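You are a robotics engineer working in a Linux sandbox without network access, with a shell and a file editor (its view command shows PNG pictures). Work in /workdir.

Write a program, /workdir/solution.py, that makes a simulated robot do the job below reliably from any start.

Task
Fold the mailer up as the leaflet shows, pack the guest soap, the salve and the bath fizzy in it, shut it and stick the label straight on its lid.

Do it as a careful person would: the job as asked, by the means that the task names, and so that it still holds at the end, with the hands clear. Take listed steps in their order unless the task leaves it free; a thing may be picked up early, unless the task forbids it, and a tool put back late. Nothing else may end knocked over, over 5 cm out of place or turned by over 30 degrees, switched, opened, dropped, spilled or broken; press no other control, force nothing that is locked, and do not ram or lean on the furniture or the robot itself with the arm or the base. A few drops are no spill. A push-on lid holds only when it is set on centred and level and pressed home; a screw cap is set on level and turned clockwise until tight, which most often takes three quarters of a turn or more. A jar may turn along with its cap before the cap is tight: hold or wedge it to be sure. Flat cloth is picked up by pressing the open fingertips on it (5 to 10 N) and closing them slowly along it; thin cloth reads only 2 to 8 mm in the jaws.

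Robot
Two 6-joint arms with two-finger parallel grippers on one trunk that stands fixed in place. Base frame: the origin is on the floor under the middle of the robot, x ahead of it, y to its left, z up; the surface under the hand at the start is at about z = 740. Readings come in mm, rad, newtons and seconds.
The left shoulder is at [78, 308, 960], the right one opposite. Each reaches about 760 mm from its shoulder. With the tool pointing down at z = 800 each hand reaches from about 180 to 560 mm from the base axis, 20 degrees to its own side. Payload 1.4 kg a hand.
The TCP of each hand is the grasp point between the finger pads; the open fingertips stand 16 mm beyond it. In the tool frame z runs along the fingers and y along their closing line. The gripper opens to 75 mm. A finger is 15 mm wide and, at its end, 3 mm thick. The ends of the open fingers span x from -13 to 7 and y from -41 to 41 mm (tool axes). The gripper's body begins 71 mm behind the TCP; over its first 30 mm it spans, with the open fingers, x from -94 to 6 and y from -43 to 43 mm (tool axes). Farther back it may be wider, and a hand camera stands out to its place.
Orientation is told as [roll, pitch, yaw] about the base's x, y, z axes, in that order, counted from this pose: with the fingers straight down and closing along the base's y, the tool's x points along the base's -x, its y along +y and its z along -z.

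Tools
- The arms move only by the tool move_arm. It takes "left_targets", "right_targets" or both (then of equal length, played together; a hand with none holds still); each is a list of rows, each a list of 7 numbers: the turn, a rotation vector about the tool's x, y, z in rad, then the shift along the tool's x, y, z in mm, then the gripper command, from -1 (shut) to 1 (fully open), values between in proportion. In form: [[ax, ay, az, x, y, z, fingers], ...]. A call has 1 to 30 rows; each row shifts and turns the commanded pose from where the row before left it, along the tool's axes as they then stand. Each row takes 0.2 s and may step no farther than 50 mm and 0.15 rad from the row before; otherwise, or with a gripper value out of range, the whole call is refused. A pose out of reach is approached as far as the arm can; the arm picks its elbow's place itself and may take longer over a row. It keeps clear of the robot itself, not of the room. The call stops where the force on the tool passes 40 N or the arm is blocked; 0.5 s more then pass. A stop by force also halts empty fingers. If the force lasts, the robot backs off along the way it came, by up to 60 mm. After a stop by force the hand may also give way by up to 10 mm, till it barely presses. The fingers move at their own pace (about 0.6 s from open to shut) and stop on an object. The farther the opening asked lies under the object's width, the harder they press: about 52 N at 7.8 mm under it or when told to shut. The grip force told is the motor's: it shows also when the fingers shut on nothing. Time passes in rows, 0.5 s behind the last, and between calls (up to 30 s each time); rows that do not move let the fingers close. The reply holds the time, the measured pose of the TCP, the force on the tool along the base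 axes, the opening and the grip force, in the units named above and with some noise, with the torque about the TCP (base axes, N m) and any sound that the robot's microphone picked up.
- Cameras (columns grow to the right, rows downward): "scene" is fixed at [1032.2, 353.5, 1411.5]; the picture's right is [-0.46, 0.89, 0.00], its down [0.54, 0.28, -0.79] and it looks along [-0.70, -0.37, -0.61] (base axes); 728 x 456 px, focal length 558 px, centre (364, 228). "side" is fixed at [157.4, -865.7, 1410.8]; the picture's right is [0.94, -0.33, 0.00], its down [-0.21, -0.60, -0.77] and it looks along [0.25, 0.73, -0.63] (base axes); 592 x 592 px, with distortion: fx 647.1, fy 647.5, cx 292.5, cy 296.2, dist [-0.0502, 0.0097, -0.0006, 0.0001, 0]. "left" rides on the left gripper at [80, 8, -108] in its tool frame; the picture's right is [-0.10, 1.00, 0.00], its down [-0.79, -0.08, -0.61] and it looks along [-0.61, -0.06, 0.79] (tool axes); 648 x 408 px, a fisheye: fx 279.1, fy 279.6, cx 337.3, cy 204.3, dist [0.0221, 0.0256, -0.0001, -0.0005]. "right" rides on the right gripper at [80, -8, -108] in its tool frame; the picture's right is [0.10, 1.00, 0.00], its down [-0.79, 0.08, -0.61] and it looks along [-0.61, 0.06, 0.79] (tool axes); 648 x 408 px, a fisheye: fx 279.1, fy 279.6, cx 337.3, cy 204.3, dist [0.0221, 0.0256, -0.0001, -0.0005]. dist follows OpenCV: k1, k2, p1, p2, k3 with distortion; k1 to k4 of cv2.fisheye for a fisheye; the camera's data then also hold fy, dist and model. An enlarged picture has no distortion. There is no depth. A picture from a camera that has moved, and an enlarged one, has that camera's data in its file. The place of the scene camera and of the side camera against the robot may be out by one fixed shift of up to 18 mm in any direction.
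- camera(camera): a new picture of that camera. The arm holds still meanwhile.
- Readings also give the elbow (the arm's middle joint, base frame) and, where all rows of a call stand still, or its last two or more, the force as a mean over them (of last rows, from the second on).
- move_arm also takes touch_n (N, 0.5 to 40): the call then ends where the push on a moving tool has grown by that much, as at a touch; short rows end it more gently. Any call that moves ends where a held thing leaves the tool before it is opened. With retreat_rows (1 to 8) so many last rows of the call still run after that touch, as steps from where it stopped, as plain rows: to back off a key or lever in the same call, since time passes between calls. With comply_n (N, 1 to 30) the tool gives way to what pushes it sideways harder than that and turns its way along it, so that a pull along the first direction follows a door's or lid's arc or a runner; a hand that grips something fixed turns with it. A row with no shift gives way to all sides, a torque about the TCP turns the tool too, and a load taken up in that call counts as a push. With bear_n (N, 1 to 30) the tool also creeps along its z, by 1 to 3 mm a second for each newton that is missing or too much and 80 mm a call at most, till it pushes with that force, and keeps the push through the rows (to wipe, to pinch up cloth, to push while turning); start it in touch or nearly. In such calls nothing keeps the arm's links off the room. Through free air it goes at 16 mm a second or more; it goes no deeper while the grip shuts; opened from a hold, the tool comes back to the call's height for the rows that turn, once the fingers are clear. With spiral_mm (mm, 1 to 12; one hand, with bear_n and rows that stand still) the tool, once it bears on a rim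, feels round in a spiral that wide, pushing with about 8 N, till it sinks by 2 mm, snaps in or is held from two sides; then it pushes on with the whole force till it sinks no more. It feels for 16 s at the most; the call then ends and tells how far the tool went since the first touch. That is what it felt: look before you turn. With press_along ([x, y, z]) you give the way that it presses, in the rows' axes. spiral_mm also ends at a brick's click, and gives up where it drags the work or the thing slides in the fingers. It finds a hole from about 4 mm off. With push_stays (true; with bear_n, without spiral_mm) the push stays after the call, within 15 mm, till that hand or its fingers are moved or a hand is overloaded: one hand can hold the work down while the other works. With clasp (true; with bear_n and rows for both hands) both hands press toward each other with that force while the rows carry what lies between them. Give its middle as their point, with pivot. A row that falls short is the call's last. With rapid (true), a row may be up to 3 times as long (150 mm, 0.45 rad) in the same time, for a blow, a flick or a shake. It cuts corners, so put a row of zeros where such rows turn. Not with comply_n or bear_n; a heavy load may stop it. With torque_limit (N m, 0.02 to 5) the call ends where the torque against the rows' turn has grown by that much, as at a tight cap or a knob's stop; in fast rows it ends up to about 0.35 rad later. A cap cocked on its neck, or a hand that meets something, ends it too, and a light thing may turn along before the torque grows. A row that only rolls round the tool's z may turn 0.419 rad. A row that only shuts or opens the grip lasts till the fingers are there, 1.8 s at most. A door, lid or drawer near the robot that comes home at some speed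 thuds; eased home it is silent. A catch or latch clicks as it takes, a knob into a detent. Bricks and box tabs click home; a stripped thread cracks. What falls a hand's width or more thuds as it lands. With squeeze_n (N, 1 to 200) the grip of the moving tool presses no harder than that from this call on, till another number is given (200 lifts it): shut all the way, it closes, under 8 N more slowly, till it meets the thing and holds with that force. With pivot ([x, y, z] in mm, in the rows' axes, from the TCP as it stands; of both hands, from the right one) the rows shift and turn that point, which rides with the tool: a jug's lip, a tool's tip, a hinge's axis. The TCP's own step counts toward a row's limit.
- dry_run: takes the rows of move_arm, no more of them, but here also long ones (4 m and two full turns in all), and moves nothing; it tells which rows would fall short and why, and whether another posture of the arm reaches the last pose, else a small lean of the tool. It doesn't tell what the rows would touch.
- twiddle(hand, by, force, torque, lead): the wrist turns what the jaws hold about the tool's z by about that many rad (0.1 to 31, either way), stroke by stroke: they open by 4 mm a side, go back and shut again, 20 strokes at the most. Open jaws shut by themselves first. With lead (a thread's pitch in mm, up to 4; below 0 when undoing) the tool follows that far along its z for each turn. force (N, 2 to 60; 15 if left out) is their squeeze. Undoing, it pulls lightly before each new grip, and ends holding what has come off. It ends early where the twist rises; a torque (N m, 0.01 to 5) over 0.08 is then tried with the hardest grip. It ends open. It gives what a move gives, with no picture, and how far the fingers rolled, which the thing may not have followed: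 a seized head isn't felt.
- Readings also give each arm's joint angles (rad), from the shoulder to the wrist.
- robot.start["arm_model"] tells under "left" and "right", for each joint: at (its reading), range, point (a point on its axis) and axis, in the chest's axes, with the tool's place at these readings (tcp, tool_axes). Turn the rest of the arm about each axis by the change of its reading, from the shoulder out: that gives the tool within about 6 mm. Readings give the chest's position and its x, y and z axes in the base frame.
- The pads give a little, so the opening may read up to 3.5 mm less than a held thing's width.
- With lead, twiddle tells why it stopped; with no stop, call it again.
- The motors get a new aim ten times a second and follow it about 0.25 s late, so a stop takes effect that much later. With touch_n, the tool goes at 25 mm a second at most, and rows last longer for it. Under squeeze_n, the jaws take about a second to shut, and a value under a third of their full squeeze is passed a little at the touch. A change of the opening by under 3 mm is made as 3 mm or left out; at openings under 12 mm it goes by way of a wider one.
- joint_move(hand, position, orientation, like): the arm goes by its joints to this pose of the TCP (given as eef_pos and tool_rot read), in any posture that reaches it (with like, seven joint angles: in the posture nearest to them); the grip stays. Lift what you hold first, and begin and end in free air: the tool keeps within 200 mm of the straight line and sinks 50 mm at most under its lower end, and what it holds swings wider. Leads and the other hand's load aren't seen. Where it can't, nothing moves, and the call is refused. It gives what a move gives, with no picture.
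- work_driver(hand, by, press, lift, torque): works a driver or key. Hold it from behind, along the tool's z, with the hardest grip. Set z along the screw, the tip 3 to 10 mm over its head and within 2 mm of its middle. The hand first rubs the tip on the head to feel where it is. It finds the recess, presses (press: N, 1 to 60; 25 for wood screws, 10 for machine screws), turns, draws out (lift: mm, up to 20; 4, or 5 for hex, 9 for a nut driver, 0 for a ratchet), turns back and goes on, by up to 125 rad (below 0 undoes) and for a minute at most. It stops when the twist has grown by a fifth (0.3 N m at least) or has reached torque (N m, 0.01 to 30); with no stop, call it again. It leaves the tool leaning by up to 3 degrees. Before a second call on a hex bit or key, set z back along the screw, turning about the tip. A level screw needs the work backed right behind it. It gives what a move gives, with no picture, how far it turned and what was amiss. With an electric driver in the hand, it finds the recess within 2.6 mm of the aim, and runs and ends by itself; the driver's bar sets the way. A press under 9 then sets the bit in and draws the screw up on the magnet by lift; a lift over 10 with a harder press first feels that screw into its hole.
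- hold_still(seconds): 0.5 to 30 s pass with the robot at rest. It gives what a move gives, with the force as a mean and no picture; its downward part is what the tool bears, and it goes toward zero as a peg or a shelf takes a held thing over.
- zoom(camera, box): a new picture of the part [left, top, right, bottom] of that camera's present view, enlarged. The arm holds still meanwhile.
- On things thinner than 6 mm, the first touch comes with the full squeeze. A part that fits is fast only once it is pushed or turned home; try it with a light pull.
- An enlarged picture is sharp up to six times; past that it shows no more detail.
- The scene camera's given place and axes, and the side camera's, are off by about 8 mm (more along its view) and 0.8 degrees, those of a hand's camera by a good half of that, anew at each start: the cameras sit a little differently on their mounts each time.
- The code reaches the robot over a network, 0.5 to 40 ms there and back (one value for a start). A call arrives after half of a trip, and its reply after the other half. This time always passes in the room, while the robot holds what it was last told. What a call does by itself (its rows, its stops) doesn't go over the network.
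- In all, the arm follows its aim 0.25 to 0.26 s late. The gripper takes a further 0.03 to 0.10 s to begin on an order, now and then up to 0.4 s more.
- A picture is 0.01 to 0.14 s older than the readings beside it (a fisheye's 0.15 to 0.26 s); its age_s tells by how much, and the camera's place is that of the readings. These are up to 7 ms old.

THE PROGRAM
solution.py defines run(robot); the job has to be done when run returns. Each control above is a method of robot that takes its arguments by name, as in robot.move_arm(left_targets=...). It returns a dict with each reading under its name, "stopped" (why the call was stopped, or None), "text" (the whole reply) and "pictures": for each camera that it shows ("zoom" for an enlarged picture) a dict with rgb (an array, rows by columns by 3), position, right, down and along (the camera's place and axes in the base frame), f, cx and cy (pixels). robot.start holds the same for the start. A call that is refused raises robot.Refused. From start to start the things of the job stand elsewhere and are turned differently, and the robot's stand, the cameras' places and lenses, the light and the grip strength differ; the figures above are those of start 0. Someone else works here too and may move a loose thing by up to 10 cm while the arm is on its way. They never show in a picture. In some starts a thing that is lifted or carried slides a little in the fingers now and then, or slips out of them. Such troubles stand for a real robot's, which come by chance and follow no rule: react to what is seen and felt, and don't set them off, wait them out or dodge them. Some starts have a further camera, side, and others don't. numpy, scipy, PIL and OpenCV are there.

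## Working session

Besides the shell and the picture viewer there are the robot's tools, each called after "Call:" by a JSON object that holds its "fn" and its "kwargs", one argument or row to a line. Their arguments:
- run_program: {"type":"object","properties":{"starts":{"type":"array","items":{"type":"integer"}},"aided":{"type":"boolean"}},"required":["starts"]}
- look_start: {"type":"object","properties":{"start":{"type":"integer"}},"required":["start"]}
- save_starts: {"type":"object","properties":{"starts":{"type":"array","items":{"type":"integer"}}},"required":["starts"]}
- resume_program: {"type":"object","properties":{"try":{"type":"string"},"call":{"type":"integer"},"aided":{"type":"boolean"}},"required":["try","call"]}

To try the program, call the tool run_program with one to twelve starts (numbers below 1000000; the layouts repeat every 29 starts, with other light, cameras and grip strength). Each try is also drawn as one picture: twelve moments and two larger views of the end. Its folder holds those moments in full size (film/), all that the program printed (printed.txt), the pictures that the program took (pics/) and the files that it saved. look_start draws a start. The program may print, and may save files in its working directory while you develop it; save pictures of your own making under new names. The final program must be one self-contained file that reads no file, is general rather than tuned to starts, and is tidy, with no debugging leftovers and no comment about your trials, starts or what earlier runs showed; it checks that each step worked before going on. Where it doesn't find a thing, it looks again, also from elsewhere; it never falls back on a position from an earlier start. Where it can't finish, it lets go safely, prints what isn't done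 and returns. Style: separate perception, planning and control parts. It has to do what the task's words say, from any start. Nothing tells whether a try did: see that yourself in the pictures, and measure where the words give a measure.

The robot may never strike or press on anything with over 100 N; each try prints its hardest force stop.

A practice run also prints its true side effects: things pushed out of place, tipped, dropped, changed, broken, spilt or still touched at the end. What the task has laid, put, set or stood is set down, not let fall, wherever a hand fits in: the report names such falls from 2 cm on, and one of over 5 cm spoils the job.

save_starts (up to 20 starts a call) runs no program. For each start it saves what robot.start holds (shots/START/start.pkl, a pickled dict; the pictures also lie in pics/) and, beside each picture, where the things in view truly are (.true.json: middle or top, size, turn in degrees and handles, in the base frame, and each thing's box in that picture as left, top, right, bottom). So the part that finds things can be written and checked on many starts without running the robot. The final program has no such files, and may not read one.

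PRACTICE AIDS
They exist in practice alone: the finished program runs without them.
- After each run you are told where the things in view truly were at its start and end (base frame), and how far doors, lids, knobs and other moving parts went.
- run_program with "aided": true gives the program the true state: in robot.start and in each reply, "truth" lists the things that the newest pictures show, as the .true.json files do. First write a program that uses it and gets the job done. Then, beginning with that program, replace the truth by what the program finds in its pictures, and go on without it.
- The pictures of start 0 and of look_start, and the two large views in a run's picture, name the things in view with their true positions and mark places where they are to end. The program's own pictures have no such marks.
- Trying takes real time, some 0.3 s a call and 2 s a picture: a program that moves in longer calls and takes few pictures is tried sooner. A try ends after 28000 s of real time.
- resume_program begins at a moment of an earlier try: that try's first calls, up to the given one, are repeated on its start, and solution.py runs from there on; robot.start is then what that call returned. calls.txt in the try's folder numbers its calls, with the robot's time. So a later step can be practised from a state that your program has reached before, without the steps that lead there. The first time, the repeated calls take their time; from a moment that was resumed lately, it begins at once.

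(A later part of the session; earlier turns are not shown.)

```bash
cd /workdir && cat src/45_folds.py
```

```text
# The strokes below are laid out in the box frame for the right hand; `for_hand` mirrors them.

class Waypoint:
    """Where a hand is to be, how far open, and with what force (N) it is to push there.

    With `finger`, the position is that of the inner face of the finger that lies in that direction.
    """

    def __init__(self, position, heading, lean=(0, 0), opening=0.0, force=(0, 0, 0), finger=None):
        self.pose = grip(position, heading, lean)
        if finger is not None:
            self.pose = self.pose @ pose((0, -np.sign(self.pose[:3, 1] @ finger) * opening / 2, 0))
        self.opening = opening
        self.force = np.array(force, float)

    def but(self, shift=(0, 0, 0), back=0.0, **changes):
        """A copy that is shifted, drawn back along the fingers, or otherwise changed."""
        result = copy.copy(self)
        vars(result).update(changes)
        result.pose = pose(shift) @ result.pose @ pose((0, 0, -back))
        return result

    def against(self, direction, newtons=0.0):
        """A copy whose fingertips' foremost corner in that direction, not their middle, is there."""
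        reach = np.abs(np.asarray(direction) @ self.pose[:3, :2]) @ (TIP_WIDTH / 2, TIP_THICKNESS)
        return self.but(-reach * np.asarray(direction), force=newtons * np.asarray(direction))


def for_hand(hand, stroke):
    if hand == "right":
        return stroke
    flip = np.diag([-1.0, 1.0, 1.0, 1.0])
    return [step.but(pose=flip @ step.pose @ MIRROR, force=flip[:3, :3] @ step.force) for step in stroke]


def placed(frame, stroke):
    return [step.but(pose=frame @ step.pose) for step in stroke]


def pushing_panel(name, spot, angles, heading, lean, newtons=0.0):
    """Shut fingertips on the outer face of a panel, at a spot given as in the flat blank."""
    frame = panel_frames(angles)[name]
    return Waypoint(apply(frame, (*spot, 0)), heading, lean).against(frame[:3, 2], newtons)


def pin_down(spot, heading, lean, against=(0, 0)):
    """A fingertip comes down on the flat card and keeps it from sliding."""
    touch = Waypoint((*spot, CARD), heading, lean).against(DOWN)
    stroke = [touch.but((0, 0, 70)), touch.but((0, 0, 6)), touch.but(force=15 * DOWN)]
    return stroke + any(against) * [touch.but(force=20 * DOWN + 6 * np.array([*against, 0]))]


def plan_pin(room, hand, box, spots, obstacles, against=(0, 0)):
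    """The most upright pin, on the earliest of these spots, that leaves the arm enough room."""
    def merit(choice):
        rank, heading, *lean = choice
        above, low = (box @ step.pose for step in for_hand(hand, pin_down(spots[rank], heading, lean)[:2]))
        angles = joint_angles(hand, low)
        space = min(room.margin(hand, above), room.margin(hand, low), gap_between(arm_balls(hand, angles), obstacles),
                    gap_between(arm_balls(hand, angles, 0.0, 30), obstacles) + 8)
        return min(space, 22) - 0.1 * np.hypot(*lean) - 0.01 * abs(heading) - 2 * rank

    rank, heading, *lean = max(itertools.product(range(len(spots)), range(-90, 31, 15), range(0, 49, 8),
                                                        range(-32, 9, 8)), key=merit)
    return pin_down(spots[rank], heading, lean, against)


def drag(hand, motion, spot, heading, *lean):
    """A fingertip presses on the mailer and takes part in this motion of it over the table."""
    touch = Waypoint(spot, heading, lean).against(DOWN)
    way = place_of(motion) * (SIDE[hand], 1, SIDE[hand]) * DRAG_EXCESS
    poses = [moved(np.eye(4), *share * way) @ touch.pose for share in np.linspace(0, 1, 5)]
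    pull = 6 * (DOWN + 0.6 * unit(poses[-1][:3, 3] - poses[0][:3, 3]))
    end = touch.but(pose=poses[-1])
    return ([touch.but((0, 0, 70)), touch.but((0, 0, 6)), touch.but(force=6 * DOWN)]
            + [touch.but(pose=p, force=pull) for p in poses] + [end.but((0, 0, 6)), end.but((0, 0, 80))])


def plan_drag(room, box, goal):
    """For each hand, its stroke in a drag by both, as near the blank's middle as leaves them room."""
    def options(hand, spot):
        for heading, *lean in itertools.product(range(-120, 1, 30), (0, 10, 25), (-20, -8, 8, 24)):
            stroke = drag(hand, inverse(box) @ goal, spot, heading, *lean)
            tips = [box @ step.pose for step in for_hand(hand, stroke[:2] + stroke[-2:])]
            yield (min(25, *(room.margin(hand, tip) for tip in tips)) - np.hypot(*lean) / 10, stroke,
                   [arm_balls(hand, joint_angles(hand, tip), 0.0) for tip in tips[1:3]])

    def pairs():
        for rank, spot in enumerate((72, y, CARD) for y in (20, 85, 170)):
            best = [sorted(options(hand, spot), key=lambda option: -option[0])[:20] for hand in HANDS]
            for left, right in itertools.product(*best):
                gap = min(35, *map(gap_between, left[2], right[2]))
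                yield left[0] + right[0] + gap - 3 * rank, {"left": left[1], "right": right[1]}

    return max(pairs(), key=lambda pair: pair[0])[1]


def bracing_flap(angle, thrust=THRUST, press=0.0):
    """One finger presses against the flap's cut edge, so that friction takes the flap along."""
    along = cosd(angle) * RIGHTWARD - sind(angle) * DOWN
    return Waypoint((87, 172, 0.5) + 48 * along, -90, (11, 0), FORK, press * DOWN - thrust * along, finger=RIGHTWARD)


def brace_flap():
    """The fingertip, firmly on the table, slides up to the flat flap."""
    beside = bracing_flap(0, 0).but((4, 0, 0))
    return [beside.but((0, 0, 60)), beside.but((0, 0, 5)), *3 * [beside.but(force=13 * DOWN)],
            *(bracing_flap(0, thrust, 13) for thrust in (3, 6, 9, THRUST))]


def lift_flap():
    """The strokes that bend the braced flap up, and that let it back."""
    return ([bracing_flap(0, THRUST, press) for press in range(12, 0, -1)] + [*map(bracing_flap, range(0, 46, 9))],
            [bracing_flap(34), bracing_flap(22), bracing_flap(18, 4), bracing_flap(18, -2)])


def scoop_flap():
    """One finger goes in under the bent-up flap."""
    def fork(x, z, lean):
        return Waypoint((x, 175, z), -90, (lean, 0), FORK, finger=RIGHTWARD)

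    return [fork(146, 20, 25), fork(143, 3, 35), fork(124, 3, 38), fork(112, 11, 40), fork(103, 16, 40)]


def holding_flap(wall, flap, slant, opening=0.0, newtons=0.0):
    """Fingers round a lid flap; at no slant they come from the side, at 90 degrees from the tuck."""
    spot = np.array([107, 175, CARD / 2])
    frames = panel_frames({"back": wall, "right flap": flap})
    flat = Waypoint(spot, -90, (90, 0), opening, newtons * frames["back"][:3, 2])
    return flat.but(pose=frames["right flap"] @ turn_about(spot, (0, 0, 1), slant) @ flat.pose)


def swing_lid(start, end, opening=0.0, effort=1 / 36):
    """The hand on the flap goes from one (wall, flap, slant) to another."""
    return [holding_flap(*hold, opening, effort * hold[0]) for hold in np.linspace(start, end, 8)]


def has_room(room, hand, box, stroke, least=14):
    return all(room.margin(hand, box @ step.pose) > least for step in for_hand(hand, stroke))


def plan_heave(room, hand, box, goal):
    """The holds with which a hand takes the flat lid, bends it up, lets it rest and, at `goal`, leans it back."""
    for wall, slant, flap in itertools.product(range(94, 50, -4), range(-10, 55, 4), range(40, -1, -8)):
        bent = np.array([wall, flap, slant])
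        if has_room(room, hand, box, [holding_flap(*bent)]):
            for flat in ((0, first, slant) for first in range(50, 66, 5)):
                slack, leant = (flat + (bent - flat) * (sprung_back(wall) - less) / wall for less in (0, 25))
                slack[1] = 25
                if (has_room(room, hand, box, swing_lid(flat, bent))
                        and has_room(room, hand, goal, swing_lid(slack, leant))):
                    return flat, bent, slack, leant
    raise Failure("the lid's flap is out of reach")


def plan_second_heave(room, hand, box):
    """The holds with which a hand takes the half-raised lid, bends it over, flattens the flap and lets it rest."""
    for wall, last, slant, flap in itertools.product(range(116, 80, -4), range(76, 89, 4), range(22, 51, 4), (24, 32, 40)):
        start, bent, slack = (56, flap, slant), (wall, -7, slant), (last, 0, slant)
        if has_room(room, hand, box, leave_flap(slack) + swing_lid(bent, slack) + swing_lid(start, bent), 10):
            return start, bent, slack
    raise Failure("the back wall can't be bent over here")


def leave_flap(hold):
    return [holding_flap(*hold, 50).but(back=back) for back in (0, 45)]


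def catch_front_wall():
    """One finger presses the raised wall down to a known height, the other goes in under its edge."""
    def fork(y, z, opening, lean=25):
        return Waypoint((66, y, z), 0, (10, -lean), opening, finger=FORWARD)

    return [fork(-124, 85, 65), fork(-126, 17, 48), fork(-100, 12, 44), fork(-96, 17, 24), fork(-82, 32, 8),
            fork(-74, 38, 0)]


def holding_front(angle, radius=36.0, opening=0.0, x=60.0, slant=34.0):
    """Fingers that pinch the front wall from above, their tips `radius` from its crease."""
    spot = np.array([x, -56.5 - radius, CARD / 2])
    flat = Waypoint(spot, 0, (0, -90), opening)
    return flat.but(pose=panel_frames({"front": angle})["front"] @ turn_about(spot, (0, 0, 1), slant) @ flat.pose)


def anchor_front_wall(angle):
    """The half-raised wall is held down on the table, by a hand that leans away from the lid."""
    return holding_front(angle, 42, 0, 66, 14).but(force=4 * DOWN)


def pushing_front_ear(wall, ear):
    heading, *lean = (np.interp(ear, (-25, 142), ends) for ends in ((-45, 0), (30, 16), (-5, 0)))
    return pushing_panel("right front ear", (133, -84), {"front": wall, "right front ear": ear}, heading, lean,
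                         max(ear, 0) / 75)


def pushing_back_ear(wall, ear, name="right back ear", spot=(134, 89)):
    heading, *lean = (np.interp(ear, (-25, 50, 142), values) for values in
                      ((-95, -78, -10 - 1.3 * wall), (38, 38, 46), (30 - 0.4 * wall, -30, -30)))
    return pushing_panel(name, spot, {"back": wall, name: ear}, heading, lean, max(ear, 0) / 75)


def pushing_flap(wall, flap):
    step = pushing_back_ear(wall, flap, "right flap", (124, 178))
    return step.but(force=3.5 * step.force)


def fold_ear(name, wall, degrees):
    """The stroke that pushes a wall's ear or the lid's flap round, and the one that leaves it."""
    push = functools.partial({"front": pushing_front_ear, "back": pushing_back_ear, "lid": pushing_flap}[name], wall)
    approach = [(25, -15, 60)] if name == "front" else [(45, 0, 60), (25, 0, 5)]
    slack = sprung_back(degrees) - 25
    clear = push(slack).but((0, 0, 25), back=30)
    return ([*map(push(-25).but, approach), *map(push, np.linspace(-25, degrees, 9))],
            [*map(push, np.linspace(degrees, slack, 4)), clear, clear.but((30, 0, 50))])


def bridging_ears(wall, newtons=0.0):
    """The rear finger's slanting edge lies on the back ear's; with the wall up the other lies on the front ear's."""
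    spot = apply(panel_frames({"back": wall, "right back ear": 90})["right back ear"], (138, 101, CARD / 2))
    step = Waypoint(spot - (0, 4, 0), -180, (47, 0), 24, newtons * DOWN, finger=-FORWARD)
    return step.but(pose=step.pose @ pose((22, 0, 15)))


def stand_back_wall(wall):
    """The fingers follow the back ear down and forward, till they bear on both ears."""
    return [bridging_ears(wall).but((20, 0, 40)), bridging_ears(wall).but((0, 0, 5))] + [
        bridging_ears(angle, newtons) for angle, newtons in np.linspace((wall, 4), (87, 9), 5)] + [bridging_ears(87, 16)]


def holding_ears(opening=0.0):
    """Fingers that pinch the ends of both ears."""
    return Waypoint((95, 4, 6), -90, (0, -28), opening)


def take_ears():
    return [holding_ears(56).but(back=60), holding_ears(56), holding_ears(8), holding_ears()]


def inner_wall(outer, bend):
    return panel_frames({"right outer": outer, "right top": bend / 2, "right inner": bend / 2})["right inner"]


def holding_wing(outer, bend, opening=0.0):
    """Fingers that pinch the wing's free end."""
    flat = Waypoint((200, 0, CARD / 2), -90, (90, 0), opening)
    slant = turn_about(flat.pose[:3, 3], DOWN, outer / 3.5)
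    return flat.but(pose=inner_wall(outer, bend) @ slant @ flat.pose, force=-RIGHTWARD * outer / 30)


def scoop_wing():
    """One finger goes in under the wing's bent-up end."""
    def fork(x, z, lean):
        return Waypoint((x, 0, z), -90, (lean, 0), FORK, finger=RIGHTWARD)

    return [fork(230, 60, 28), fork(230, 12, 28), fork(204, 9, 34), fork(197, 16, 38),
            holding_wing(12, 42, 14), holding_wing(12, 42)]


def raise_wing():
    return [holding_wing(outer, bend) for outer, bend in np.linspace((12, 42), (92, 8), 7)]


def leave_wing():
    slack = holding_wing(56, 18).but(force=np.zeros(3))
    return [holding_wing(74, 14), slack, slack.but(opening=20), slack.but(back=32, opening=20)]


def roll_wing():
    """The inner finger pushes the wing up and over, till it stands between the fingers like a roof."""
    def lead(outer, bend, lean, opening, reach=35):
        return Waypoint(apply(inner_wall(outer, bend), (163 + reach, -22, 0)), -90, (lean, -21), opening,
                        finger=-RIGHTWARD)

    return [lead(35, 15, 20, 0, 74), lead(35, 15, 25, 0), lead(53, 22, 25, 30), lead(72, 45, 25, 55),
            lead(82, 70, 28, 58), lead(82, 100, 28, 58), lead(84, 108, 26, 48),
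            lead(89, 120, 18, 40, 36), lead(90, 140, 5, 33, 39)]


def squeeze_wing():
    """The fingers close the roof into a double wall without dragging its tabs on the floor."""
    return [Waypoint((x, -22, z), -90, (lean, -21), opening, finger=-RIGHTWARD)
            for x, z, lean, opening in ((74, 20, -5, 29), (80, 22, -2, 22), (86, 24, 1, 15), (90, 24, 2, DOUBLE_WALL))]


def holding_side(newtons=0.0, rock=0.0):
    """Fingers that pinch a double wall and push it down."""
    return Waypoint((94.5, -22, 22), -90, (0, rock - 21), 0.0, newtons * DOWN)


def take_side():
    around = holding_side().but(opening=30)
    return [around.but(back=80), around, holding_side()]


def pressing_side(newtons):
    """Shut fingertips come down on top of a double wall."""
    touch = Waypoint((93, -10, 61), -30, (0, -8))
    return [touch.but((0, 0, 35)), touch.but((0, 0, 5)), touch.but(force=newtons * DOWN)]


def holding_tuck(lid, tuck, slant, radius=12.0, opening=0.0):
    """Fingers that pinch the tuck, their tips `radius` from its crease: below zero they clamp the lid, too."""
    spot = np.array([32, 223 + radius, CARD / 2])
    flat = Waypoint(spot, 0, (0, 90), opening)
    frame = panel_frames({"back": 89, "lid": lid, "tuck": tuck})["tuck"]
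    return flat.but(pose=frame @ turn_about(spot, DOWN, slant) @ flat.pose)


def clamp_tuck():
    around = holding_tuck(0, 0, 22, -12, 40)
    return [around.but(back=75), around, around.but(opening=0.0), around.but(opening=0.0, force=5 * DOWN)]


def straddling_tuck(lid, tuck, opening, lean):
    """The front finger is on the tuck, the other one behind the lid."""
    frame = panel_frames({"back": 89, "lid": lid, "tuck": tuck})["tuck"]
    return Waypoint(apply(frame, (36, 265, 0)), 0, (15, lean), opening, finger=FORWARD)


def square_flap(angle):
    """Fingers pinch a folded flap from the front, below the tuck's way, and so set it to this angle."""
    around = holding_flap(89, angle, 22, 30).but((0, -8, -22))
    return [around.but(back=55), around, around.but(opening=0.0)]


def roll_tuck():
    """The front finger pushes the half-bent tuck round, till tuck and lid stand between the fingers like a roof."""
    steps = [straddling_tuck(*step) for step in ((0, 44, 50, -28), (2, 70, 60, -24), (3, 100, 60, -18),
                                                 (3, 125, 55, -10), (3, 150, 35, -7))]
    return [steps[0].but((0, 8, 12), back=15), *steps]


def pressing_lid(lid, radius, opening=0.0, lean=0.0, newtons=0.0):
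    """The rear finger is on the lid, `radius` from its hinge."""
    spot = apply(panel_frames({"back": 89, "lid": lid})["lid"], (30, 114.3 + radius, 0))
    return Waypoint(spot, 0, (12, lean), opening, newtons * DOWN, finger=-FORWARD)


def lower_lid():
    """The lid is swung down by that roof, and the tuck let go only once it is inside the front wall."""
    roof = roll_tuck()[-1]
    swing = [roof.but(pose=turn_about((0, 56.5, 59.3), RIGHTWARD, angle) @ roof.pose, force=3 * DOWN)
             for angle in (12, 28, 42)]
    return swing + [pressing_lid(*step) for step in (
        (62, 72, 32, -48, 3), (78, 72, 32, -46, 5), (79, 74, 33, -30, 5), (79, 76, 38, -14, 5), (80, 78, 48, 0, 5),
        (91, 80, 48, 0, 6), (91, 80, 48, 0, 22))]
```

```bash
cd /workdir && cat src/00_head.py src/10_mailer.py src/40_plan.py src/42_room.py
```

```text
"""Fold a gift mailer, pack it, shut it and label it.

Lengths are in mm.  A pose is a 4 x 4 matrix.  A hand's pose is that of its fingertips, with the
tool's axes.  The box frame lies on the table under the middle of the mailer's bottom, with X to
the right and Y towards the lid.
"""
import contextlib
import copy
import functools
import itertools
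import re

import cv2
import numpy as np
from scipy import ndimage
from scipy.optimize import least_squares, minimize
from scipy.spatial import cKDTree
from scipy.spatial.distance import cdist

TABLE_Z = 740.0
HANDS = ("left", "right")
SIDE = {"left": -1, "right": 1}
OTHER = {"left": "right", "right": "left"}
RIGHTWARD, FORWARD, DOWN = np.diag([1.0, -1.0, -1.0])


class Failure(Exception):
    """A step that could not be done."""


# ======================================================================================
# Geometry
# ======================================================================================

def unit(v):
    v = np.asarray(v, float)
    return v / (np.linalg.norm(v, axis=-1, keepdims=True) + 1e-12)


def sind(degrees):
    return np.sin(np.radians(degrees))


def cosd(degrees):
    return np.cos(np.radians(degrees))


def rotation(vector):
    return cv2.Rodrigues(np.asarray(vector, float))[0]


def rotation_vector(matrix):
    axis = np.array([matrix[2, 1] - matrix[1, 2], matrix[0, 2] - matrix[2, 0],
                     matrix[1, 0] - matrix[0, 1]]) / 2
    sine = np.linalg.norm(axis)
    return axis * np.arctan2(sine, (np.trace(matrix) - 1) / 2) / max(sine, 1e-12)


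def pose(position=(0, 0, 0), axes=None):
    result = np.eye(4)
    result[:3, 3] = position
    if axes is not None:
        result[:3, :3] = axes
    return result


def inverse(frame):
    return pose(-frame[:3, :3].T @ frame[:3, 3], frame[:3, :3].T)


def apply(frame, points):
    return np.asarray(points, float) @ frame[:3, :3].T + frame[:3, 3]


def on_table(x, y, yaw):
    """The frame that lies on the table at x, y, turned by yaw degrees."""
    return pose((x, y, TABLE_Z), rotation((0, 0, np.radians(yaw))))


def place_of(frame):
    """x, y and yaw of a frame that lies on the table."""
    return np.array([frame[0, 3], frame[1, 3], np.degrees(np.arctan2(frame[1, 0], frame[0, 0]))])


def turn_about(point, axis, degrees):
    axes = rotation(unit(axis) * np.radians(degrees))
    return pose(point - axes @ np.asarray(point, float), axes)


def blend(first, second, share):
    turn = rotation_vector(first[:3, :3].T @ second[:3, :3])
    return pose(first[:3, 3] + share * (second[:3, 3] - first[:3, 3]),
                first[:3, :3] @ rotation(share * turn))


def separation(first, second):
    """Distance (mm) and angle (rad) between two poses."""
    return (np.linalg.norm(first[:3, 3] - second[:3, 3]),
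            np.linalg.norm(rotation_vector(first[:3, :3].T @ second[:3, :3])))


def arc(x, y, radius, start, end, count=5):
    return [(x + radius * cosd(a), y + radius * sind(a)) for a in np.linspace(start, end, count)]


# ======================================================================================
# The mailer: its panels as they lie in the flat blank
# ======================================================================================

CARD, DOUBLE_WALL = 3.0, 9.8
GOODS = {"guest soap": (35, 24, 24), "salve": (24, 24, 22), "bath fizzy": (24, 24, 22)}  # half sides, height
LABEL_HEIGHT, TRAY_FLOOR = 75.0, 5.0


class Panel:
    """A stiff piece of the blank; it rises about a crease through `hinge` on its parent."""

    def __init__(self, parent, hinge, outward, outline):
        self.parent = parent
        self.hinge = np.array([*hinge, CARD / 2])
        self.axis = np.cross([*outward, 0], [0, 0, 1.0])
        self.outline = np.array(outline, float)

    def samples(self, step=16):
        """Points that are spread evenly over the panel."""
        low, high = self.outline.min(0), self.outline.max(0)
        xs, ys = (np.linspace(a, b, 2 + int((b - a) / step)) for a, b in zip(low, high))
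        return [(x, y, CARD / 2) for x in xs for y in ys
                if cv2.pointPolygonTest(self.outline.astype(np.float32), (x, y), True) > -4]


def make_panels():
    def both_halves(half):
        return half + [(-x, y) for x, y in half[::-1] if abs(x) > 1e-6]

    panels = {
        "bottom": Panel(None, (0, 0), (0, 1), both_halves([(98, -56.5), (98, 56.5)])),
        "front": Panel("bottom", (0, -56.5), (0, -1),
                       both_halves(arc(0, -114.3, 11, 90, 0) + [(95, -114.3), (95, -56.5)])),
        "back": Panel("bottom", (0, 56.5), (0, 1), both_halves([(95, 56.5), (95, 114.3)])),
        "lid": Panel("back", (0, 114.3), (0, 1), both_halves([(87, 114.3), (87, 223)])),
        "tuck": Panel("lid", (0, 223), (0, 1), both_halves([(82, 223)] + arc(60, 252, 22, 0, 90))),
    }
    ear = [(95, 59.5), (142, 59.5), (147, 64.5), (147, 96), (122, 110), (95, 112)]
    wings = [
        ("front ear", "front", 95, [(x, -y) for x, y in ear[::-1]]),
        ("back ear", "back", 95, ear),
        ("outer", "bottom", 98, [(98, -56.5), (101, -57.7), (156, -57.7), (156, 57.7),
                                 (101, 57.7), (98, 56.5)]),
        ("top", "{} outer", 156, [(156, -54), (163, -54), (163, 54), (156, 54)]),
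        ("inner", "{} top", 163, [(163, -54), (218.5, -50.5), (218.5, 50.5), (163, 54)]),
        ("flap", "lid", 87, [(87, 116), (95, 117.5), (105, 123), (115, 132.5), (125, 145.5),
                             (135, 162), (135, 199), (87, 216)]),
    ]
    for hand, side in SIDE.items():
        for name, parent, crease, outline in wings:
            panels[f"{hand} {name}"] = Panel(parent.format(hand), (side * crease, 0), (side, 0),
                                             [(side * x, y) for x, y in outline[::side]])
    return panels


PANELS = make_panels()
SLOTS = [np.array([(89, 18), (93.5, 18), (93.5, 41), (89, 41)]) * (sx, sy)
         for sx in (-1, 1) for sy in (-1, 1)]


def panel_frames(angles):
    """Where each panel of the flat blank is carried by these angles of the creases and of the bottom (degrees)."""
    pitch, roll = angles.get("pitch", 0.0), angles.get("roll", 0.0)
    frames = {"bottom": turn_about((0, 56.5 * np.tanh(2 * pitch), 0), RIGHTWARD, -pitch)
              @ turn_about((98 * np.tanh(2 * roll), 0, 0), FORWARD, -roll)}
    for name, panel in PANELS.items():
        if panel.parent:
            frames[name] = frames[panel.parent] @ turn_about(panel.hinge, panel.axis,
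                                                             angles.get(name, 0.0))
    return frames


# ======================================================================================
# Planning
# ======================================================================================

OVERFOLD = 142.0    # card that is held this far over springs back to nearly square
SETTING_TIME = 5.0  # s for which a crease is held bent
DRAG_EXCESS = 1.3   # fingertips creep on the card that they drag
THRUST = 12.0       # N against a cut edge, so that friction can lift it
ELBOW_ROOM = 25.0   # what an arm keeps free around it on its way
FORK = 40.0         # opening of a hand that has one finger under a panel and one over it


def sprung_back(degrees):
    """Where a crease comes to rest after it was held at this angle."""
    return 0.61 * degrees - 3.5


def grip(position, heading=-90.0, lean=(0.0, 0.0)):
    """A fingertip pose.

    With the fingers straight down, `heading` is the direction (degrees from X) in which the
    camera stands out; the hand is then leant over its tips by `lean` degrees towards X and Y.
    """
    upright = np.array([[cosd(heading), sind(heading), 0], [sind(heading), -cosd(heading), 0],
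                        [0, 0, -1]]).T
    return pose(position, rotation(np.radians([-lean[1], lean[0], 0])) @ upright)


def rest_pose(hand):
    return grip((290, -SIDE[hand] * 310, TABLE_Z + 220), 180)


def survey_poses(hand, blank):
    """Varied poses from which a hand's camera sees most of the flat blank."""
    side = SIDE[hand]
    x, y, _ = apply(blank, (0, 30, 0))
    frame = on_table(np.clip(x, 320, 420), y, -90)
    wishes = [(0, 30, 150, 0, (0, 0)), (60, 20, 105, 0, (40, 0)), (90, -10, 105, 60, (35, -10)),
              (0, -10, 115, 110, (10, 10)), (-40, 10, 105, 50, (-15, 0)), (0, 40, 110, 10, (0, -25)),
              (90, 30, 105, -50, (15, -10)), (60, 0, 110, -30, (20, 20)), (-30, 10, 105, 20, (30, 10))]
    poses = []
    for aside, ahead, up, turn, lean in wishes:
        for back in range(0, 200, 20):
            wish = frame @ grip((side * (aside + back), ahead - 0.6 * back, up), -90 + side * turn,
                                (side * lean[0], lean[1]))
            if joint_margin(hand, wish) > 0.2:
                poses.append(wish)
                break
    return poses


def viewing_pose(room, hand, point, obstacles, height=150):
    """A pose, about this far over the table, from which a hand's camera looks down on a point."""
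    def merit(choice):
        back, turn, pitch = choice
        tip = tip_for(*choice)
        space = min(room.margin(hand, tip), gap_between(arm_balls(hand, joint_angles(hand, tip), 0.0), obstacles))
        off_axis = np.degrees(np.arccos(unit(apply(inverse(tip), point) - (85, 0, -124)) @ (-0.3, 0, 0.95)))
        return 3 * min(space, 25) - back / 10 - abs(turn) / 10 - max(off_axis - 8, 0)

    def tip_for(back, turn, pitch):
        heading = homeward + turn
        direction = np.array([cosd(heading), sind(heading)])
        return grip((*point[:2] + back * direction, TABLE_Z + height), heading, pitch * direction)

    homeward = np.degrees(np.arctan2(*(SHOULDER * (1, SIDE[hand], 1) - point)[1::-1]))
    return tip_for(*max(itertools.product(range(-40, 241, 40), (0, -45, 45, -90, 90), range(-20, 31, 10)), key=merit))


HAND_BALLS = np.array([(86, -8, -131, 21), (40, -8, -135, 8), (-50, 0, -58, 14), (-44, 0, -135, 30),
                       (-44, 0, -175, 34), *((x, y, -92, 14) for x in (-84, -44, -4) for y in (-33, 33))])
FINGER_BALLS = np.array([(0, 0, -5, 6), (-6, 0, -18, 11), (-4, 4, -38, 10), (-29, 4, -38, 10), (-6, 10, -62, 14),
                         (-42, 8, -60, 14), (-75, 10, -74, 14)])


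def arm_balls(hand, angles, opening=None, bare=0.0):
    """Balls (x, y, z, radius) that fill an arm; with an opening also its fingers, but for `bare` mm."""
    tip, joints, axes = arm_chain(angles)
    balls = HAND_BALLS if opening is None else np.vstack(
        [HAND_BALLS] + [(FINGER_BALLS + (0, opening / 2, 0, 0)) * (1, side, 1, 1) for side in (-1, 1)])
    balls = balls[balls[:, 2] < -bare]
    forearm = joints[3] + np.outer((0, 60, 120, 180), rotation(FOREARM_BEND * axes[2]) @ unit(joints[2] - joints[3]))
    centres = np.vstack([apply(tip, balls[:, :3]), joints[4] - 58 * axes[4], joints[2], forearm])
    return np.c_[centres * (1, SIDE[hand], 1), np.r_[balls[:, 3], 38, 45, 46, 36, 36, 36]]


def mailer_points(angles):
    frames = panel_frames(angles)
    return np.vstack([apply(frames[name], panel.samples) for name, panel in PANELS.items()])


def mailer_balls(box, angles):
    """Small balls that cover the mailer."""
    return np.pad(apply(box, mailer_points(angles)), ((0, 0), (0, 1)), constant_values=CARD)


def other_arm_balls(hand, tip, opening):
    """Balls round an arm as the other one has to see it: the robot keeps its arms well apart."""
    return arm_balls(hand, joint_angles(hand, tip), opening) + (0, 0, 0, 10)


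def gap_between(balls, others):
    return (cdist(balls[:, :3], others[:, :3]) - balls[:, 3:] - others[:, 3]).min()


def box_distance(points, centre, half):
    beyond = np.abs(points - centre) - half
    return np.linalg.norm(np.maximum(beyond, 0), axis=-1) + np.minimum(beyond.max(-1), 0)


class Room:
    """What stands around the mailer, as blocks: each a frame, a middle in it and half its size."""

    def __init__(self):
        self.blocks = {"trunk": (np.eye(4), (0, 0, 821), (157, 440, 33)),
                       "unexplored": (on_table(0, 0, 0), 0, (2000, 2000, 70))}
        self.table_edge = 0.0

    def furnish(self, label, goods, leaflet):
        """The label lies on its feeder, and the goods on a tray beyond which the arms don't go."""
        soap, salve, fizzy = (goods[name][:2, 3] for name in GOODS)
        tray = on_table(*(0.4 * soap + 0.3 * salve + 0.3 * fizzy), np.degrees(np.arctan2(*(soap - fizzy)[::-1])) - 106)
        limit = max(410, *apply(tray, [(x, y, 0) for x in (-85, 85) for y in (-110, 110)])[:, 1] + 20)
        self.blocks = {"trunk": self.blocks["trunk"], "tray": (tray, 0, (85, 110, 15)),
                       "leaflet": (leaflet @ turn_about((0, 0, 0), RIGHTWARD, -20), (0, 200, 0), (900, 200, 400)),
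                       "beyond": (on_table(0, limit + 500, 0), 0, (2000, 500, 2000))}
        self.blocks |= {name: (goods[name], 0, size) for name, size in GOODS.items()}
        self.set_feeder(label)

    def set_feeder(self, label):
        self.blocks |= {"feeder": (label, (0, 38, -LABEL_HEIGHT), (60, 60, 76)), "label": (label, 0, (30, 45, 1))}

    def clearance(self, points):
        return np.min([box_distance((points - frame[:3, 3]) @ frame[:3, :3], middle, half)
                       for frame, middle, half in self.blocks.values()], 0)

    def free(self, balls):
        return (np.minimum(self.clearance(balls[:, :3]), balls[:, 2] - TABLE_Z) - balls[:, 3]).min()

    def margin(self, hand, tip, opening=None):
        """How much room (mm) an arm has at this pose; a degree to a joint's end counts as 2 mm."""
        angles = joint_angles(hand, tip)
        ends = 2 * np.degrees(np.r_[angles - JOINT_LOW, JOINT_HIGH - angles].min())
        if ends < 0:
            return ends - separation(as_right(hand, arm_chain(angles)[0]), tip)[0]
        if opening is not None:
            ends = min(ends, self.clearance(finger_edges(tip, opening)).min() + 10)
        return min(self.free(arm_balls(hand, angles)), ends)

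    def route(self, hand, start, goal, opening, obstacles):
        """Poses on a short way through the joints' space that keeps off the room and the obstacles."""
        def clearance(angles):
            balls = arm_balls(hand, angles, opening)
            return min(self.free(balls), gap_between(balls, obstacles))

        def steps(*corners):
            return np.vstack([np.linspace(a, b, 2 + int(np.abs((b - a) * JOINT_LEVER).max() / 18))[1:]
                              for a, b in zip(corners, corners[1:])])

        first, last = (joint_angles(hand, within_reach(hand, tip)) for tip in (start, goal))
        at_first, at_last = clearance(first), clearance(last)
        detours = np.random.default_rng(0).normal(size=(150, 6)) * np.linspace(0, 160, 150)[:, None] / JOINT_LEVER
        best, shortfall = None, np.inf
        for detour in detours:
            way = steps(first, *(np.clip(first + share * (last - first) + detour, JOINT_LOW + 0.1, JOINT_HIGH - 0.05)
                                 for share in (0.2, 0.8)), last)
            count, worst = np.arange(len(way)), 0.0
            wanted = np.minimum(ELBOW_ROOM, np.minimum(at_first + 2 * count, at_last + 2 * count[::-1]) - 2)
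            for index in np.argsort(count % 5, kind="stable"):
                worst = max(worst, wanted[index] - clearance(way[index]))
                if worst >= shortfall:
                    break
            else:
                best, shortfall = way, worst
                if worst == 0:
                    break
        return [as_right(hand, arm_chain(angles)[0]) for angles in best[-3::-2][::-1]] + [goal]
```

```bash
cd /workdir && cat src/46_goods.py src/47_pack.py src/48_places.py exp/dev.py exp/all.py; cat lg.sh s.sh
```

```text
BERTHS = ((0, (33, 33)), (54, (0, 20)), (-53, (15, 28)))   # x in the box, and the pitches that fit there
FINGER_OUTLINE = np.array([(0, -6, 6, 2.5), (29, -34, 6, 7.5), (57, -61, 6, 19), (70, -94, 6, 24)])
FINGER_EDGES = np.array([(x, y, -up) for a, b in zip(FINGER_OUTLINE, FINGER_OUTLINE[1:])
                         for up, rear, front, thickness in np.linspace(a, b, 5) for x in (rear, front) for y in (0, thickness)])


def finger_edges(tip, opening):
    """Points along the edges of both fingers."""
    return apply(tip, np.vstack([(FINGER_EDGES + (0, opening / 2, 0)) * (1, side, 1) for side in (-1, 1)]))


def distance_from_good(points, name, frame):
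    local = apply(inverse(frame), points)
    if name != "guest soap":
        local = np.c_[np.hypot(*local[:, :2].T), np.zeros(len(local)), local[:, 2]]
    return box_distance(local, 0, GOODS[name]).min()


def holding_good(foot, heading, pitch):
    """The fingertip pose for a good that stands at `foot`; the hand leans to its camera's side."""
    return grip(np.add(foot, (0, 0, 15)), heading, pitch * np.array([cosd(heading), sind(heading)])) @ pose((2, 0, 7))


def plan_pick(room, hand, name, goods, pitches, obstacles):
    """The fingertip pose of the best hold on a good, and the nearest pitch within `pitches`."""
    def option(heading, pitch):
        tip, allowed = goods[name] @ holding_good((0, 0, 0), heading, pitch), np.clip(pitch, *pitches)
        space = min(12, room.margin(hand, tip) / 2, room.margin(hand, pose((0, 0, 70)) @ tip) / 2)
        if space > 0:
            space = min(space, gap_between(arm_balls(hand, joint_angles(hand, tip), 70), obstacles),
                        *(distance_from_good(finger_edges(tip, 70), *good) for good in goods.items() if good[0] != name))
        return min(space, 4 * space - 12) - abs(pitch - allowed) / 4 - abs(pitch) / 100, tip, allowed

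    return max((option(heading, pitch) for heading in range(0, 360, 180 if name == "guest soap" else 15)
                for pitch in range(-10, 51, 5)), key=lambda choice: choice[0])[1:]


def setting_down(x, pitch):
    """The soap goes in the middle and a tin at either side, tipped so that the wrist clears the lid."""
    if x == 0:
        return Waypoint((0, 0, 0), 0).but(pose=holding_good((0, 4, CARD), -90, pitch))
    foot = np.array([x, 8, CARD + 4])
    return Waypoint((0, 0, 0), 0).but(pose=turn_about(foot, RIGHTWARD, 10) @ holding_good(foot, 0, pitch))


LABEL_SPOT = pose((21, 0, 60))


def holding_label(tilt, slant, heading, opening=0.0):
    """Fingers round the near end of a label that lies at the origin; they bend that end up by `tilt`."""
    spot = np.array([slant / 4, -33, 0])
    flat = Waypoint(spot, heading, (0, -90), opening)
    return flat.but(pose=turn_about((0, -22, 0), RIGHTWARD, -tilt) @ turn_about(spot, -DOWN, slant) @ flat.pose)


def hanging_label(hold):
    """The frame of the held label, which droops a little, in that of the fingertips."""
    return inverse(holding_label(6, *hold[1:]).pose)


def plan_label(room, label, box):
    """The room (mm) that the right arm has, and its holds on the label at the feeder and on the lid."""
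    def best_hold(frame, *turn):
        def merit(tilt):
            step = holding_label(tilt, *turn)
            return min(22, *(room.margin("right", frame @ s.pose) for s in (step, step.but((0, -25, 5))))) - tilt / 4

        return max((merit(tilt), (tilt, *turn)) for tilt in range(24, 55, 6))

    options = [(best_hold(label, *turn), best_hold(box @ LABEL_SPOT, *turn))
               for turn in itertools.product(range(-40, 41, 10), (0, 180))]
    (first, take), (second, lay) = max(options, key=lambda holds: holds[0][0] + holds[1][0])
    return min(first + take[0] / 4, second + lay[0] / 4), take, lay


def take_label(hold):
    around = holding_label(*hold, 28).but((0, -2, -5))
    pinch = holding_label(*hold).but((0, 0, 2))
    return [around.but((0, -30, 8)), around, pinch, pinch, pinch.but((0, 0, 25)), pinch.but((0, -5, 75))]


def lay_label(hold):
    """The hanging label's far end meets the lid first, and the rest is rolled down from there."""
    pinch = holding_label(*hold)
    origin = pinch.but(-pinch.pose[:3, 3] * (0, 1, 1))
    stroke = [origin.but((0, 45 - 77.5 * cosd(slope), 77.5 * sind(slope))) for slope in np.linspace(hold[0] + 16, 9, 6)]
    return [stroke[0].but((0, 0, 25)), *stroke]


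def dab(y):
    """The left hand's fingertips press the label down at one spot."""
    touch = Waypoint(apply(LABEL_SPOT, (0, y, 1)) * (-1, 1, 1), -60, (28, 0))
    return [touch.but((0, 0, 10)), touch.but(force=10 * DOWN), touch.but(force=10 * DOWN), touch.but((0, 0, 10))]


def nudge():
    """A push on the end of the front wall turns the shut box a little."""
    touch = Waypoint((85, -62, 30), 0, (10, -20))
    return [touch.but(shift) for shift in ((0, -20, 60), (0, -15, 0), (0, 25, 0), (0, -10, 0), (0, -20, 60))]


def make_stages():
    """For each stage of the work: the mailer's shape, how much table it needs before its middle, and key waypoints."""
    def ends(*strokes):
        return [step for stroke in strokes for step in stroke[:2] + stroke[:1:-2]]

    walls = {"front": 87, "back": 87} | {f"{hand} {wall} ear": 90 for hand in HANDS for wall in ("front", "back")}
    sides = [walls | {f"{hand} {part}": 90 for hand in hands for part in ("outer", "top", "inner")}
             for hands in (["right"], HANDS)]
    wing = scoop_wing() + ends(raise_wing(), leave_wing(), roll_wing(), pressing_side(0))
    flap = ends(*fold_ear("lid", 89, 160), clamp_tuck(), square_flap(91))
    return {
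        "flat": ({}, 35, {"left": pin_down((30, 172), -45, (24, -24)),
                          "right": ends(brace_flap(), scoop_flap(), swing_lid((0, 55, 6), (82, 36, 6)))}),
        "walls": ({"back": 40}, 75, {"left": catch_front_wall() + [anchor_front_wall(104)],
                                     "right": ends(swing_lid((56, 32, 50), (108, -7, 50)), leave_flap((84, 0, 50)))}),
        "ears": ({"front": 87, "back": 50}, 75,
                 {"left": ends(*fold_ear("front", 87, 115), *fold_ear("back", 87, 115), take_ears()),
                  "right": ends(*fold_ear("front", 87, 142), *fold_ear("back", 52, 142), stand_back_wall(52))}),
        "right side": (walls, 65, {"left": take_ears(), "right": wing}),
        "left side": (sides[0], 65, {"left": wing, "right": [holding_side()]}),
        "packing": (sides[1], 65, {"left": [setting_down(*spot).but((0, 0, up)) for up in (0, 80)
                                            for spot in ((0, 33), (52, 10), (-52, 24))] + pressing_side(0),
                                   "right": [holding_side()]}),
        "lid": (sides[1], 75, {"left": flap,
                               "right": flap + [holding_tuck(0, 80, 35)] + ends(roll_tuck()) + lower_lid()[2:6]}),
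    }


STAGES = make_stages()


def room_for(room, stage, box):
    """The room (mm) that the mailer and the arms have at each key moment of a stage."""
    angles, footing, strokes = STAGES[stage]
    return np.array([1.5 * room.clearance(apply(box, mailer_points(angles))).min(),
                     2 * (box[0, 3] - room.table_edge - footing) + 20,
                     *(room.margin(hand, box @ step.pose, step.opening)
                       for hand, stroke in strokes.items() for step in for_hand(hand, stroke))])


def plan_place(room, box, stage, *later):
    """The place near the present one that suits a stage of the work, and if it can, later ones."""
    def want(stage, place):
        return np.linalg.norm(np.maximum(26 - room_for(room, stage, on_table(*place)), 0), 4)

    def cost(place, later=later):
        return (want(stage, place) ** 2 + sum(min(want(name, place), 30) for name in later) + (place[2] + 90) ** 2 / 10
                + np.linalg.norm(place - place_of(box)) / 6 + np.linalg.norm(place[:2] - (360, -40)) / 10)

    start = min((np.array([x, y, -90]) for x in range(260, 501, 40) for y in range(-200, 51, 25)),
                key=lambda place: cost(place, ()))
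    simplex = np.vstack([start, start + np.diag([20, 20, 4])])
    return on_table(*minimize(cost, start, method="Nelder-Mead",
                              options={"initial_simplex": simplex, "xatol": 2, "fatol": 2, "maxfev": 90}).x)


def step_towards(room, box, goal):
    """Where one drag can take the flat blank on its way to a goal, without pushing anything."""
    def merit(change):
        gap = min(room.clearance(apply(on_table(*start + share * change), points)).min() for share in (0.5, 1))
        return 10 * min(gap, 12) - np.linalg.norm((change - way) * (1, 1, 3))

    start, points = place_of(box), mailer_points({})
    way = place_of(goal) - start
    way *= min(1, 75 / (np.hypot(*way[:2]) + 1.3 * abs(way[2])))
    return on_table(*start + climb(merit, way, (8, 8, 3), 1))




import pickle, base64, zlib, io, sys, time, traceback
np.set_printoptions(suppress=True, linewidth=170, precision=1)
SHORT={'front wall':'front','back wall':'back','lid':'lid'}
def tname(n):
    n=n.replace('mailer ','')
    return SHORT.get(n,n.replace('wall top','top').replace(' wall','').replace('lid wing','flap').replace('lid ','').replace('tuck flap','tuck'))
def abbr(n): return ''.join(w[0] for w in n.split()) if ' ' in n else n
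def say(*a):
    with open('log.txt','a') as f: f.write(" ".join(str(x) for x in a).replace("np.float64","")+'\n')
def fmt(v,d=0): return ','.join(f'{x:.{d}f}' for x in v)
class Counter:
    def __init__(s,robot,n=0): s._r=robot; s.n=n; s.start=robot.start; s.Refused=robot.Refused; s.truth=robot.start.get('truth',[])
    def __getattr__(s,k):
        f=getattr(s._r,k)
        def g(**kw):
            try: r=f(**kw)
            except s.Refused as e: say('   !! refused',k,e); raise
            s.n+=1
            if 'truth' in r: s.truth=r['truth']
            extra=[l for l in r['text'].split('\n') if not l.startswith(('left_','right_','clock','chest','left joints','right joints','taken','stops so far','hardest press')) and 'times;' not in l]
            if extra and k in('move_arm','hold_still','joint_move'): say('   !![%d]'%s.n,' | '.join(extra)[:200])
            return r
        return g
def tangles(job): return {tname(t['name']):t['now'] for t in job.rig.robot.truth if 'now' in t}
def tbox(job):
    for t in job.rig.robot.truth:
        if t['name']=='mailer': return np.array([*t['centre'],t['yaw'],t['tilt']])
def where():
    f=sys._getframe(2); out=[]
    while f and len(out)<2:
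        if f.f_code.co_name in Job.__dict__ or f.f_code.co_name in('carry','pinned','let_go'): out.append(f.f_code.co_name)
        f=f.f_back
    return out[0] if out else ''
def status(job,tag,hands=HANDS):
    r=job.rig; b=tbox(job); G=job.__dict__.get('gauge'); A=tangles(job); old=job.__dict__.setdefault('told',{})
    ch={k:v for k,v in A.items() if abs(v-old.get(k,0))>1.5}; old.update(ch)
    say(f'#{r.robot.n} t{r.readings["clock"]:.0f} {tag}',*[f"{h[0].upper()}({fmt(apply(inverse(job.box),r.tip(h)[:3,3]))}) F({fmt(r.force(h)@job.box[:3,:3])}) g{r.gap(h)}" for h in hands],'|',' '.join(f'{abbr(k)}={v:.0f}' for k,v in ch.items()),
        '' if b is None or G is None else f'| off {fmt(place_of(inverse(job.box)@G@on_table(b[0],b[1],b[3])))} z{b[2]-741:.0f} tilt{b[4]:.0f}')
NP=[0]
def peek(job,tag,at=(0,20,60),rad=190,cams=None):
    ims=[]
    for c in cams or job.rig.fixed:
        v=_look(job.rig,c,None if c in HANDS else apply(job.box,np.array(at)+rad*np.r_[np.eye(3),-np.eye(3)]*[1,1,.6]))
        ims.append(cv2.resize(v.rgb,(int(v.size[0]*400/v.size[1]),400),interpolation=cv2.INTER_AREA))
    NP[0]+=1; cv2.imwrite(f'p{NP[0]:02d}_{tag}.png',np.clip(np.hstack(ims)[:,:,::-1],0,255).astype(np.uint8))
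class Pk(pickle.Pickler):
    def persistent_id(s,o): return o.__name__ if isinstance(o,type) and globals().get(o.__name__) is o else None
class Up(pickle.Unpickler):
    def persistent_load(s,n): return globals()[n]
def checkpoint(job,name):
    job.rig.wait(); r=job.rig; rb=r.robot; r.robot=None
    for v in r.lenses.values(): v.rgb=None; v.__dict__.pop('colours',None)
    f=io.BytesIO(); Pk(f).dump(job); r.robot=rb
    pickle.dump(dict(n=rb.n,blob=f.getvalue(),name=name),open(f'ck_{name}.pkl','wb')); say('=====',name,'call',rb.n)
JOB=[None]
def begin(robot):
    if not STATE: job,name=Job(Counter(robot)),'survey'
    else:
        st=pickle.loads(zlib.decompress(base64.b64decode(STATE))); name=st['name']
        job=Up(io.BytesIO(st['blob'])).load(); job.rig.robot=Counter(robot,st['n'])
    JOB[0]=job; job.next=name; return job
def est(job,h):
    rig=job.rig; q=joint_angles(h,rig.read(h)); t,P,D=arm_chain(q); tau=(joint_angles(h,rig.command[h])-q)*JOINT_STIFFNESS
    W=1/(np.radians([.2,.25,.2,.35,.25,.4])*JOINT_STIFFNESS)
    return ((np.linalg.lstsq(np.cross(D,t[:3,3]-P)/1000*W[:,None],tau*W,rcond=None)[0]*(1,SIDE[h],1))@job.box[:3,:3]).round()
_look=Rig.look; OBS=[0,None]
def look(rig,c,points=None):
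    v=_look(rig,c,points); job=JOB[0]; d=dict(v.__dict__); d['rgb']=None
    d.update(cam=c,tag=where(),obs=OBS[1],n=rig.robot.n,gain=rig.gains[c],truth=rig.robot.truth,tips={h:(rig.tip(h),rig.gap(h)) for h in HANDS},box=job.box,angles=dict(job.angles),gauge=job.__dict__.get('gauge'))
    d['rgb']=cv2.imencode('.jpg',np.clip(np.round(v.rgb/rig.gains[c]),0,255).astype(np.uint8),[cv2.IMWRITE_JPEG_QUALITY,96,cv2.IMWRITE_JPEG_SAMPLING_FACTOR,cv2.IMWRITE_JPEG_SAMPLING_FACTOR_444])[1]
    with open('views.pkl','ab') as f: pickle.dump(d,f)
    v.truth=rig.robot.truth; return v
Rig.look=look
_go=Worker.go_both
def go_both(job,strokes,speed=50,**o):
    r=_go(job,strokes,speed,**o); status(job,where(),list(strokes)); return r
Worker.go_both=go_both
_wait=Rig.wait
def wait(rig,seconds=0.5):
    _wait(rig,seconds)
    if seconds>2: status(JOB[0],'held')
Rig.wait=wait
def true_state(job,views):
    T={t['name']:t for v in views for t in v.truth}; m=T.get('mailer')
    if m is None: return None,{}
    P={tname(n):t for n,t in T.items() if 'now' in t}; A={n:t['now'] for n,t in P.items()}|{'pitch':m['tilt']}; B=on_table(*m['centre'][:2],m['yaw'])
    for w in('front','back'):
        ears=[n for n in P if n.endswith(w+' ear') or w=='back' and 'flap' in n]
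        if w not in P and ears:
            def err(a):
                fr=panel_frames(job.angles|A|{w:a}); return sum(np.linalg.norm(apply(B@fr[n],[*(PANELS[n].outline.min(0)+PANELS[n].outline.max(0))/2,1.5])-P[n]['centre'])**2 for n in ears)
            A[w]=float(min(np.arange(0,140),key=err))
    return job.gauge@B,A
_observe=Worker.observe; _views=Worker.mailer_views; SEEN=[None]
def mailer_views(job,*a): SEEN[0]=_views(job,*a); return SEEN[0]
Worker.mailer_views=mailer_views
def observe(job,hand=None,*names):
    OBS[1]=(job.rig.robot.n,hand,names); was=job.box; t=time.process_time(); tip=job.rig.tip(hand or 'left')
    _observe(job,hand,*names)
    OBS[1]=None; B,A=true_state(job,SEEN[0].values()) if 'gauge' in job.__dict__ else (None,{})
    e=np.zeros(3) if B is None else place_of(inverse(B)@job.box); dt=(job.rig.tip(hand or 'left')-tip)[:3,3]@job.box[:3,:3]
    say(f'#{job.rig.robot.n}   observe',where(),hand,fmt(place_of(job.box)),'moved',fmt(place_of(inverse(was)@job.box)),' '.join(f'{abbr(n)}={job.angles.get(n,0):.0f}'+(f'({A[n]:.0f})' if n in A else '') for n in names),
        'ERR '+fmt(e,1) if abs(e).max()>2.2 else '','trim '+fmt(dt) if abs(dt).max()>2.5 else '',f'{time.process_time()-t:.1f}s')
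Worker.observe=observe
def spy(name,show):
    f=globals()[name]
    def g(*a,**k):
        t=time.process_time(); r=f(*a,**k); say('   ',name,show(r,*a),f'{time.process_time()-t:.1f}s'); return r
    globals()[name]=g
spy('plan_place',lambda r,room,box,stage,*l:f'{stage} {fmt(place_of(box))} ({room_for(room,stage,box).min():.0f}) -> {fmt(place_of(r))} ({room_for(room,stage,r).min():.0f})')
spy('plan_heave',lambda r,*a:[fmt(x) for x in r]); spy('plan_second_heave',lambda r,*a:r); spy('plan_label',lambda r,*a:r); spy('calibrate',lambda r,m,s,*a:(len(s),fmt(place_of(r[0])),round(r[1],2)))
spy('find_goods',lambda r,*a:{k:fmt(place_of(v)) for k,v in r.items()}); spy('find_label',lambda r,*a:{k:fmt(place_of(v)) for k,v in r.items()}); spy('find_leaflet',lambda r,*a:fmt(place_of(r)))
_held=Worker.held_up
def held_up(job,hand): r=_held(job,hand); say('    held_up',round(r,1)); return r
Worker.held_up=held_up
_fit=fit_thing
def fit_thing(views,name,guess,*a):
    r=_fit(views,name,guess,*a)
    if sys._getframe(1).f_code.co_name in Job.__dict__: say('    fit',name,None if r is None else fmt([*place_of(inverse(guess)@r),(inverse(guess)@r)[2,3]],1))
    return r
def steps(job,until=None):
    names=[s.__name__ for p in STEPS.values() for s in p]
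    try:
        for n in names[names.index(job.next):]:
            if n!=job.next: checkpoint(job,n)
            if n==until: break
            getattr(job,n)()
            if n=='survey' and tbox(job) is not None: b=tbox(job); job.gauge=job.box@inverse(on_table(b[0],b[1],b[3]))
        else: checkpoint(job,'end')
        say('FINISHED')
    except Failure as e: say('FAILED',n,e); status(job,'at'); peek(job,'fail',cams=list(job.rig.lenses))
    except Exception: say('FAILED',n,traceback.format_exc())
def close(job,tag,cam,at,rad=15):
    v=_look(job.rig,cam,np.array(at)+rad*np.r_[np.eye(3),-np.eye(3)]); NP[0]+=1; cv2.imwrite(f'p{NP[0]:02d}_{tag}.png',np.clip(v.rgb[:,:,::-1],0,255).astype(np.uint8))
def run(robot): steps(begin(robot))
#!/bin/bash
# lg.sh run start [from] [to]
A=1; [ -n "$3" ] && A="/= $3/"
sed -n "$A,/= ${4:-zzz}/p" /workdir/runs/$1_start$2/log.txt | grep -av 'pinned\|moved -\?[01],-\?[01],-\?0   ' | sed 's/-0\b\([^.]\)/0\1/g; s/| off -\?[01],-\?[01],0 z[01] tilt0//; s/ z[01] tilt0//; s/ 0\.[0-9]s$//; s/|  |/|/; s/ t[0-9]\+ / /; s/the commanded pose is now.*//; s/|\s*$//' | cut -c1-150
#!/bin/bash
# s.sh [n lines] [run]: summary of the newest run's starts
cd /workdir; R=${2:-$(ls runs | tail -1 | cut -d_ -f1)}; date +%H:%M
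for D in runs/${R}_*; do echo "--- $D"; grep -a '!!' $D/log.txt | grep -av 'heard: click\|left the tool' | cut -c1-170 | head -5; tail -${1:-4} $D/log.txt | cut -c1-200; done
```

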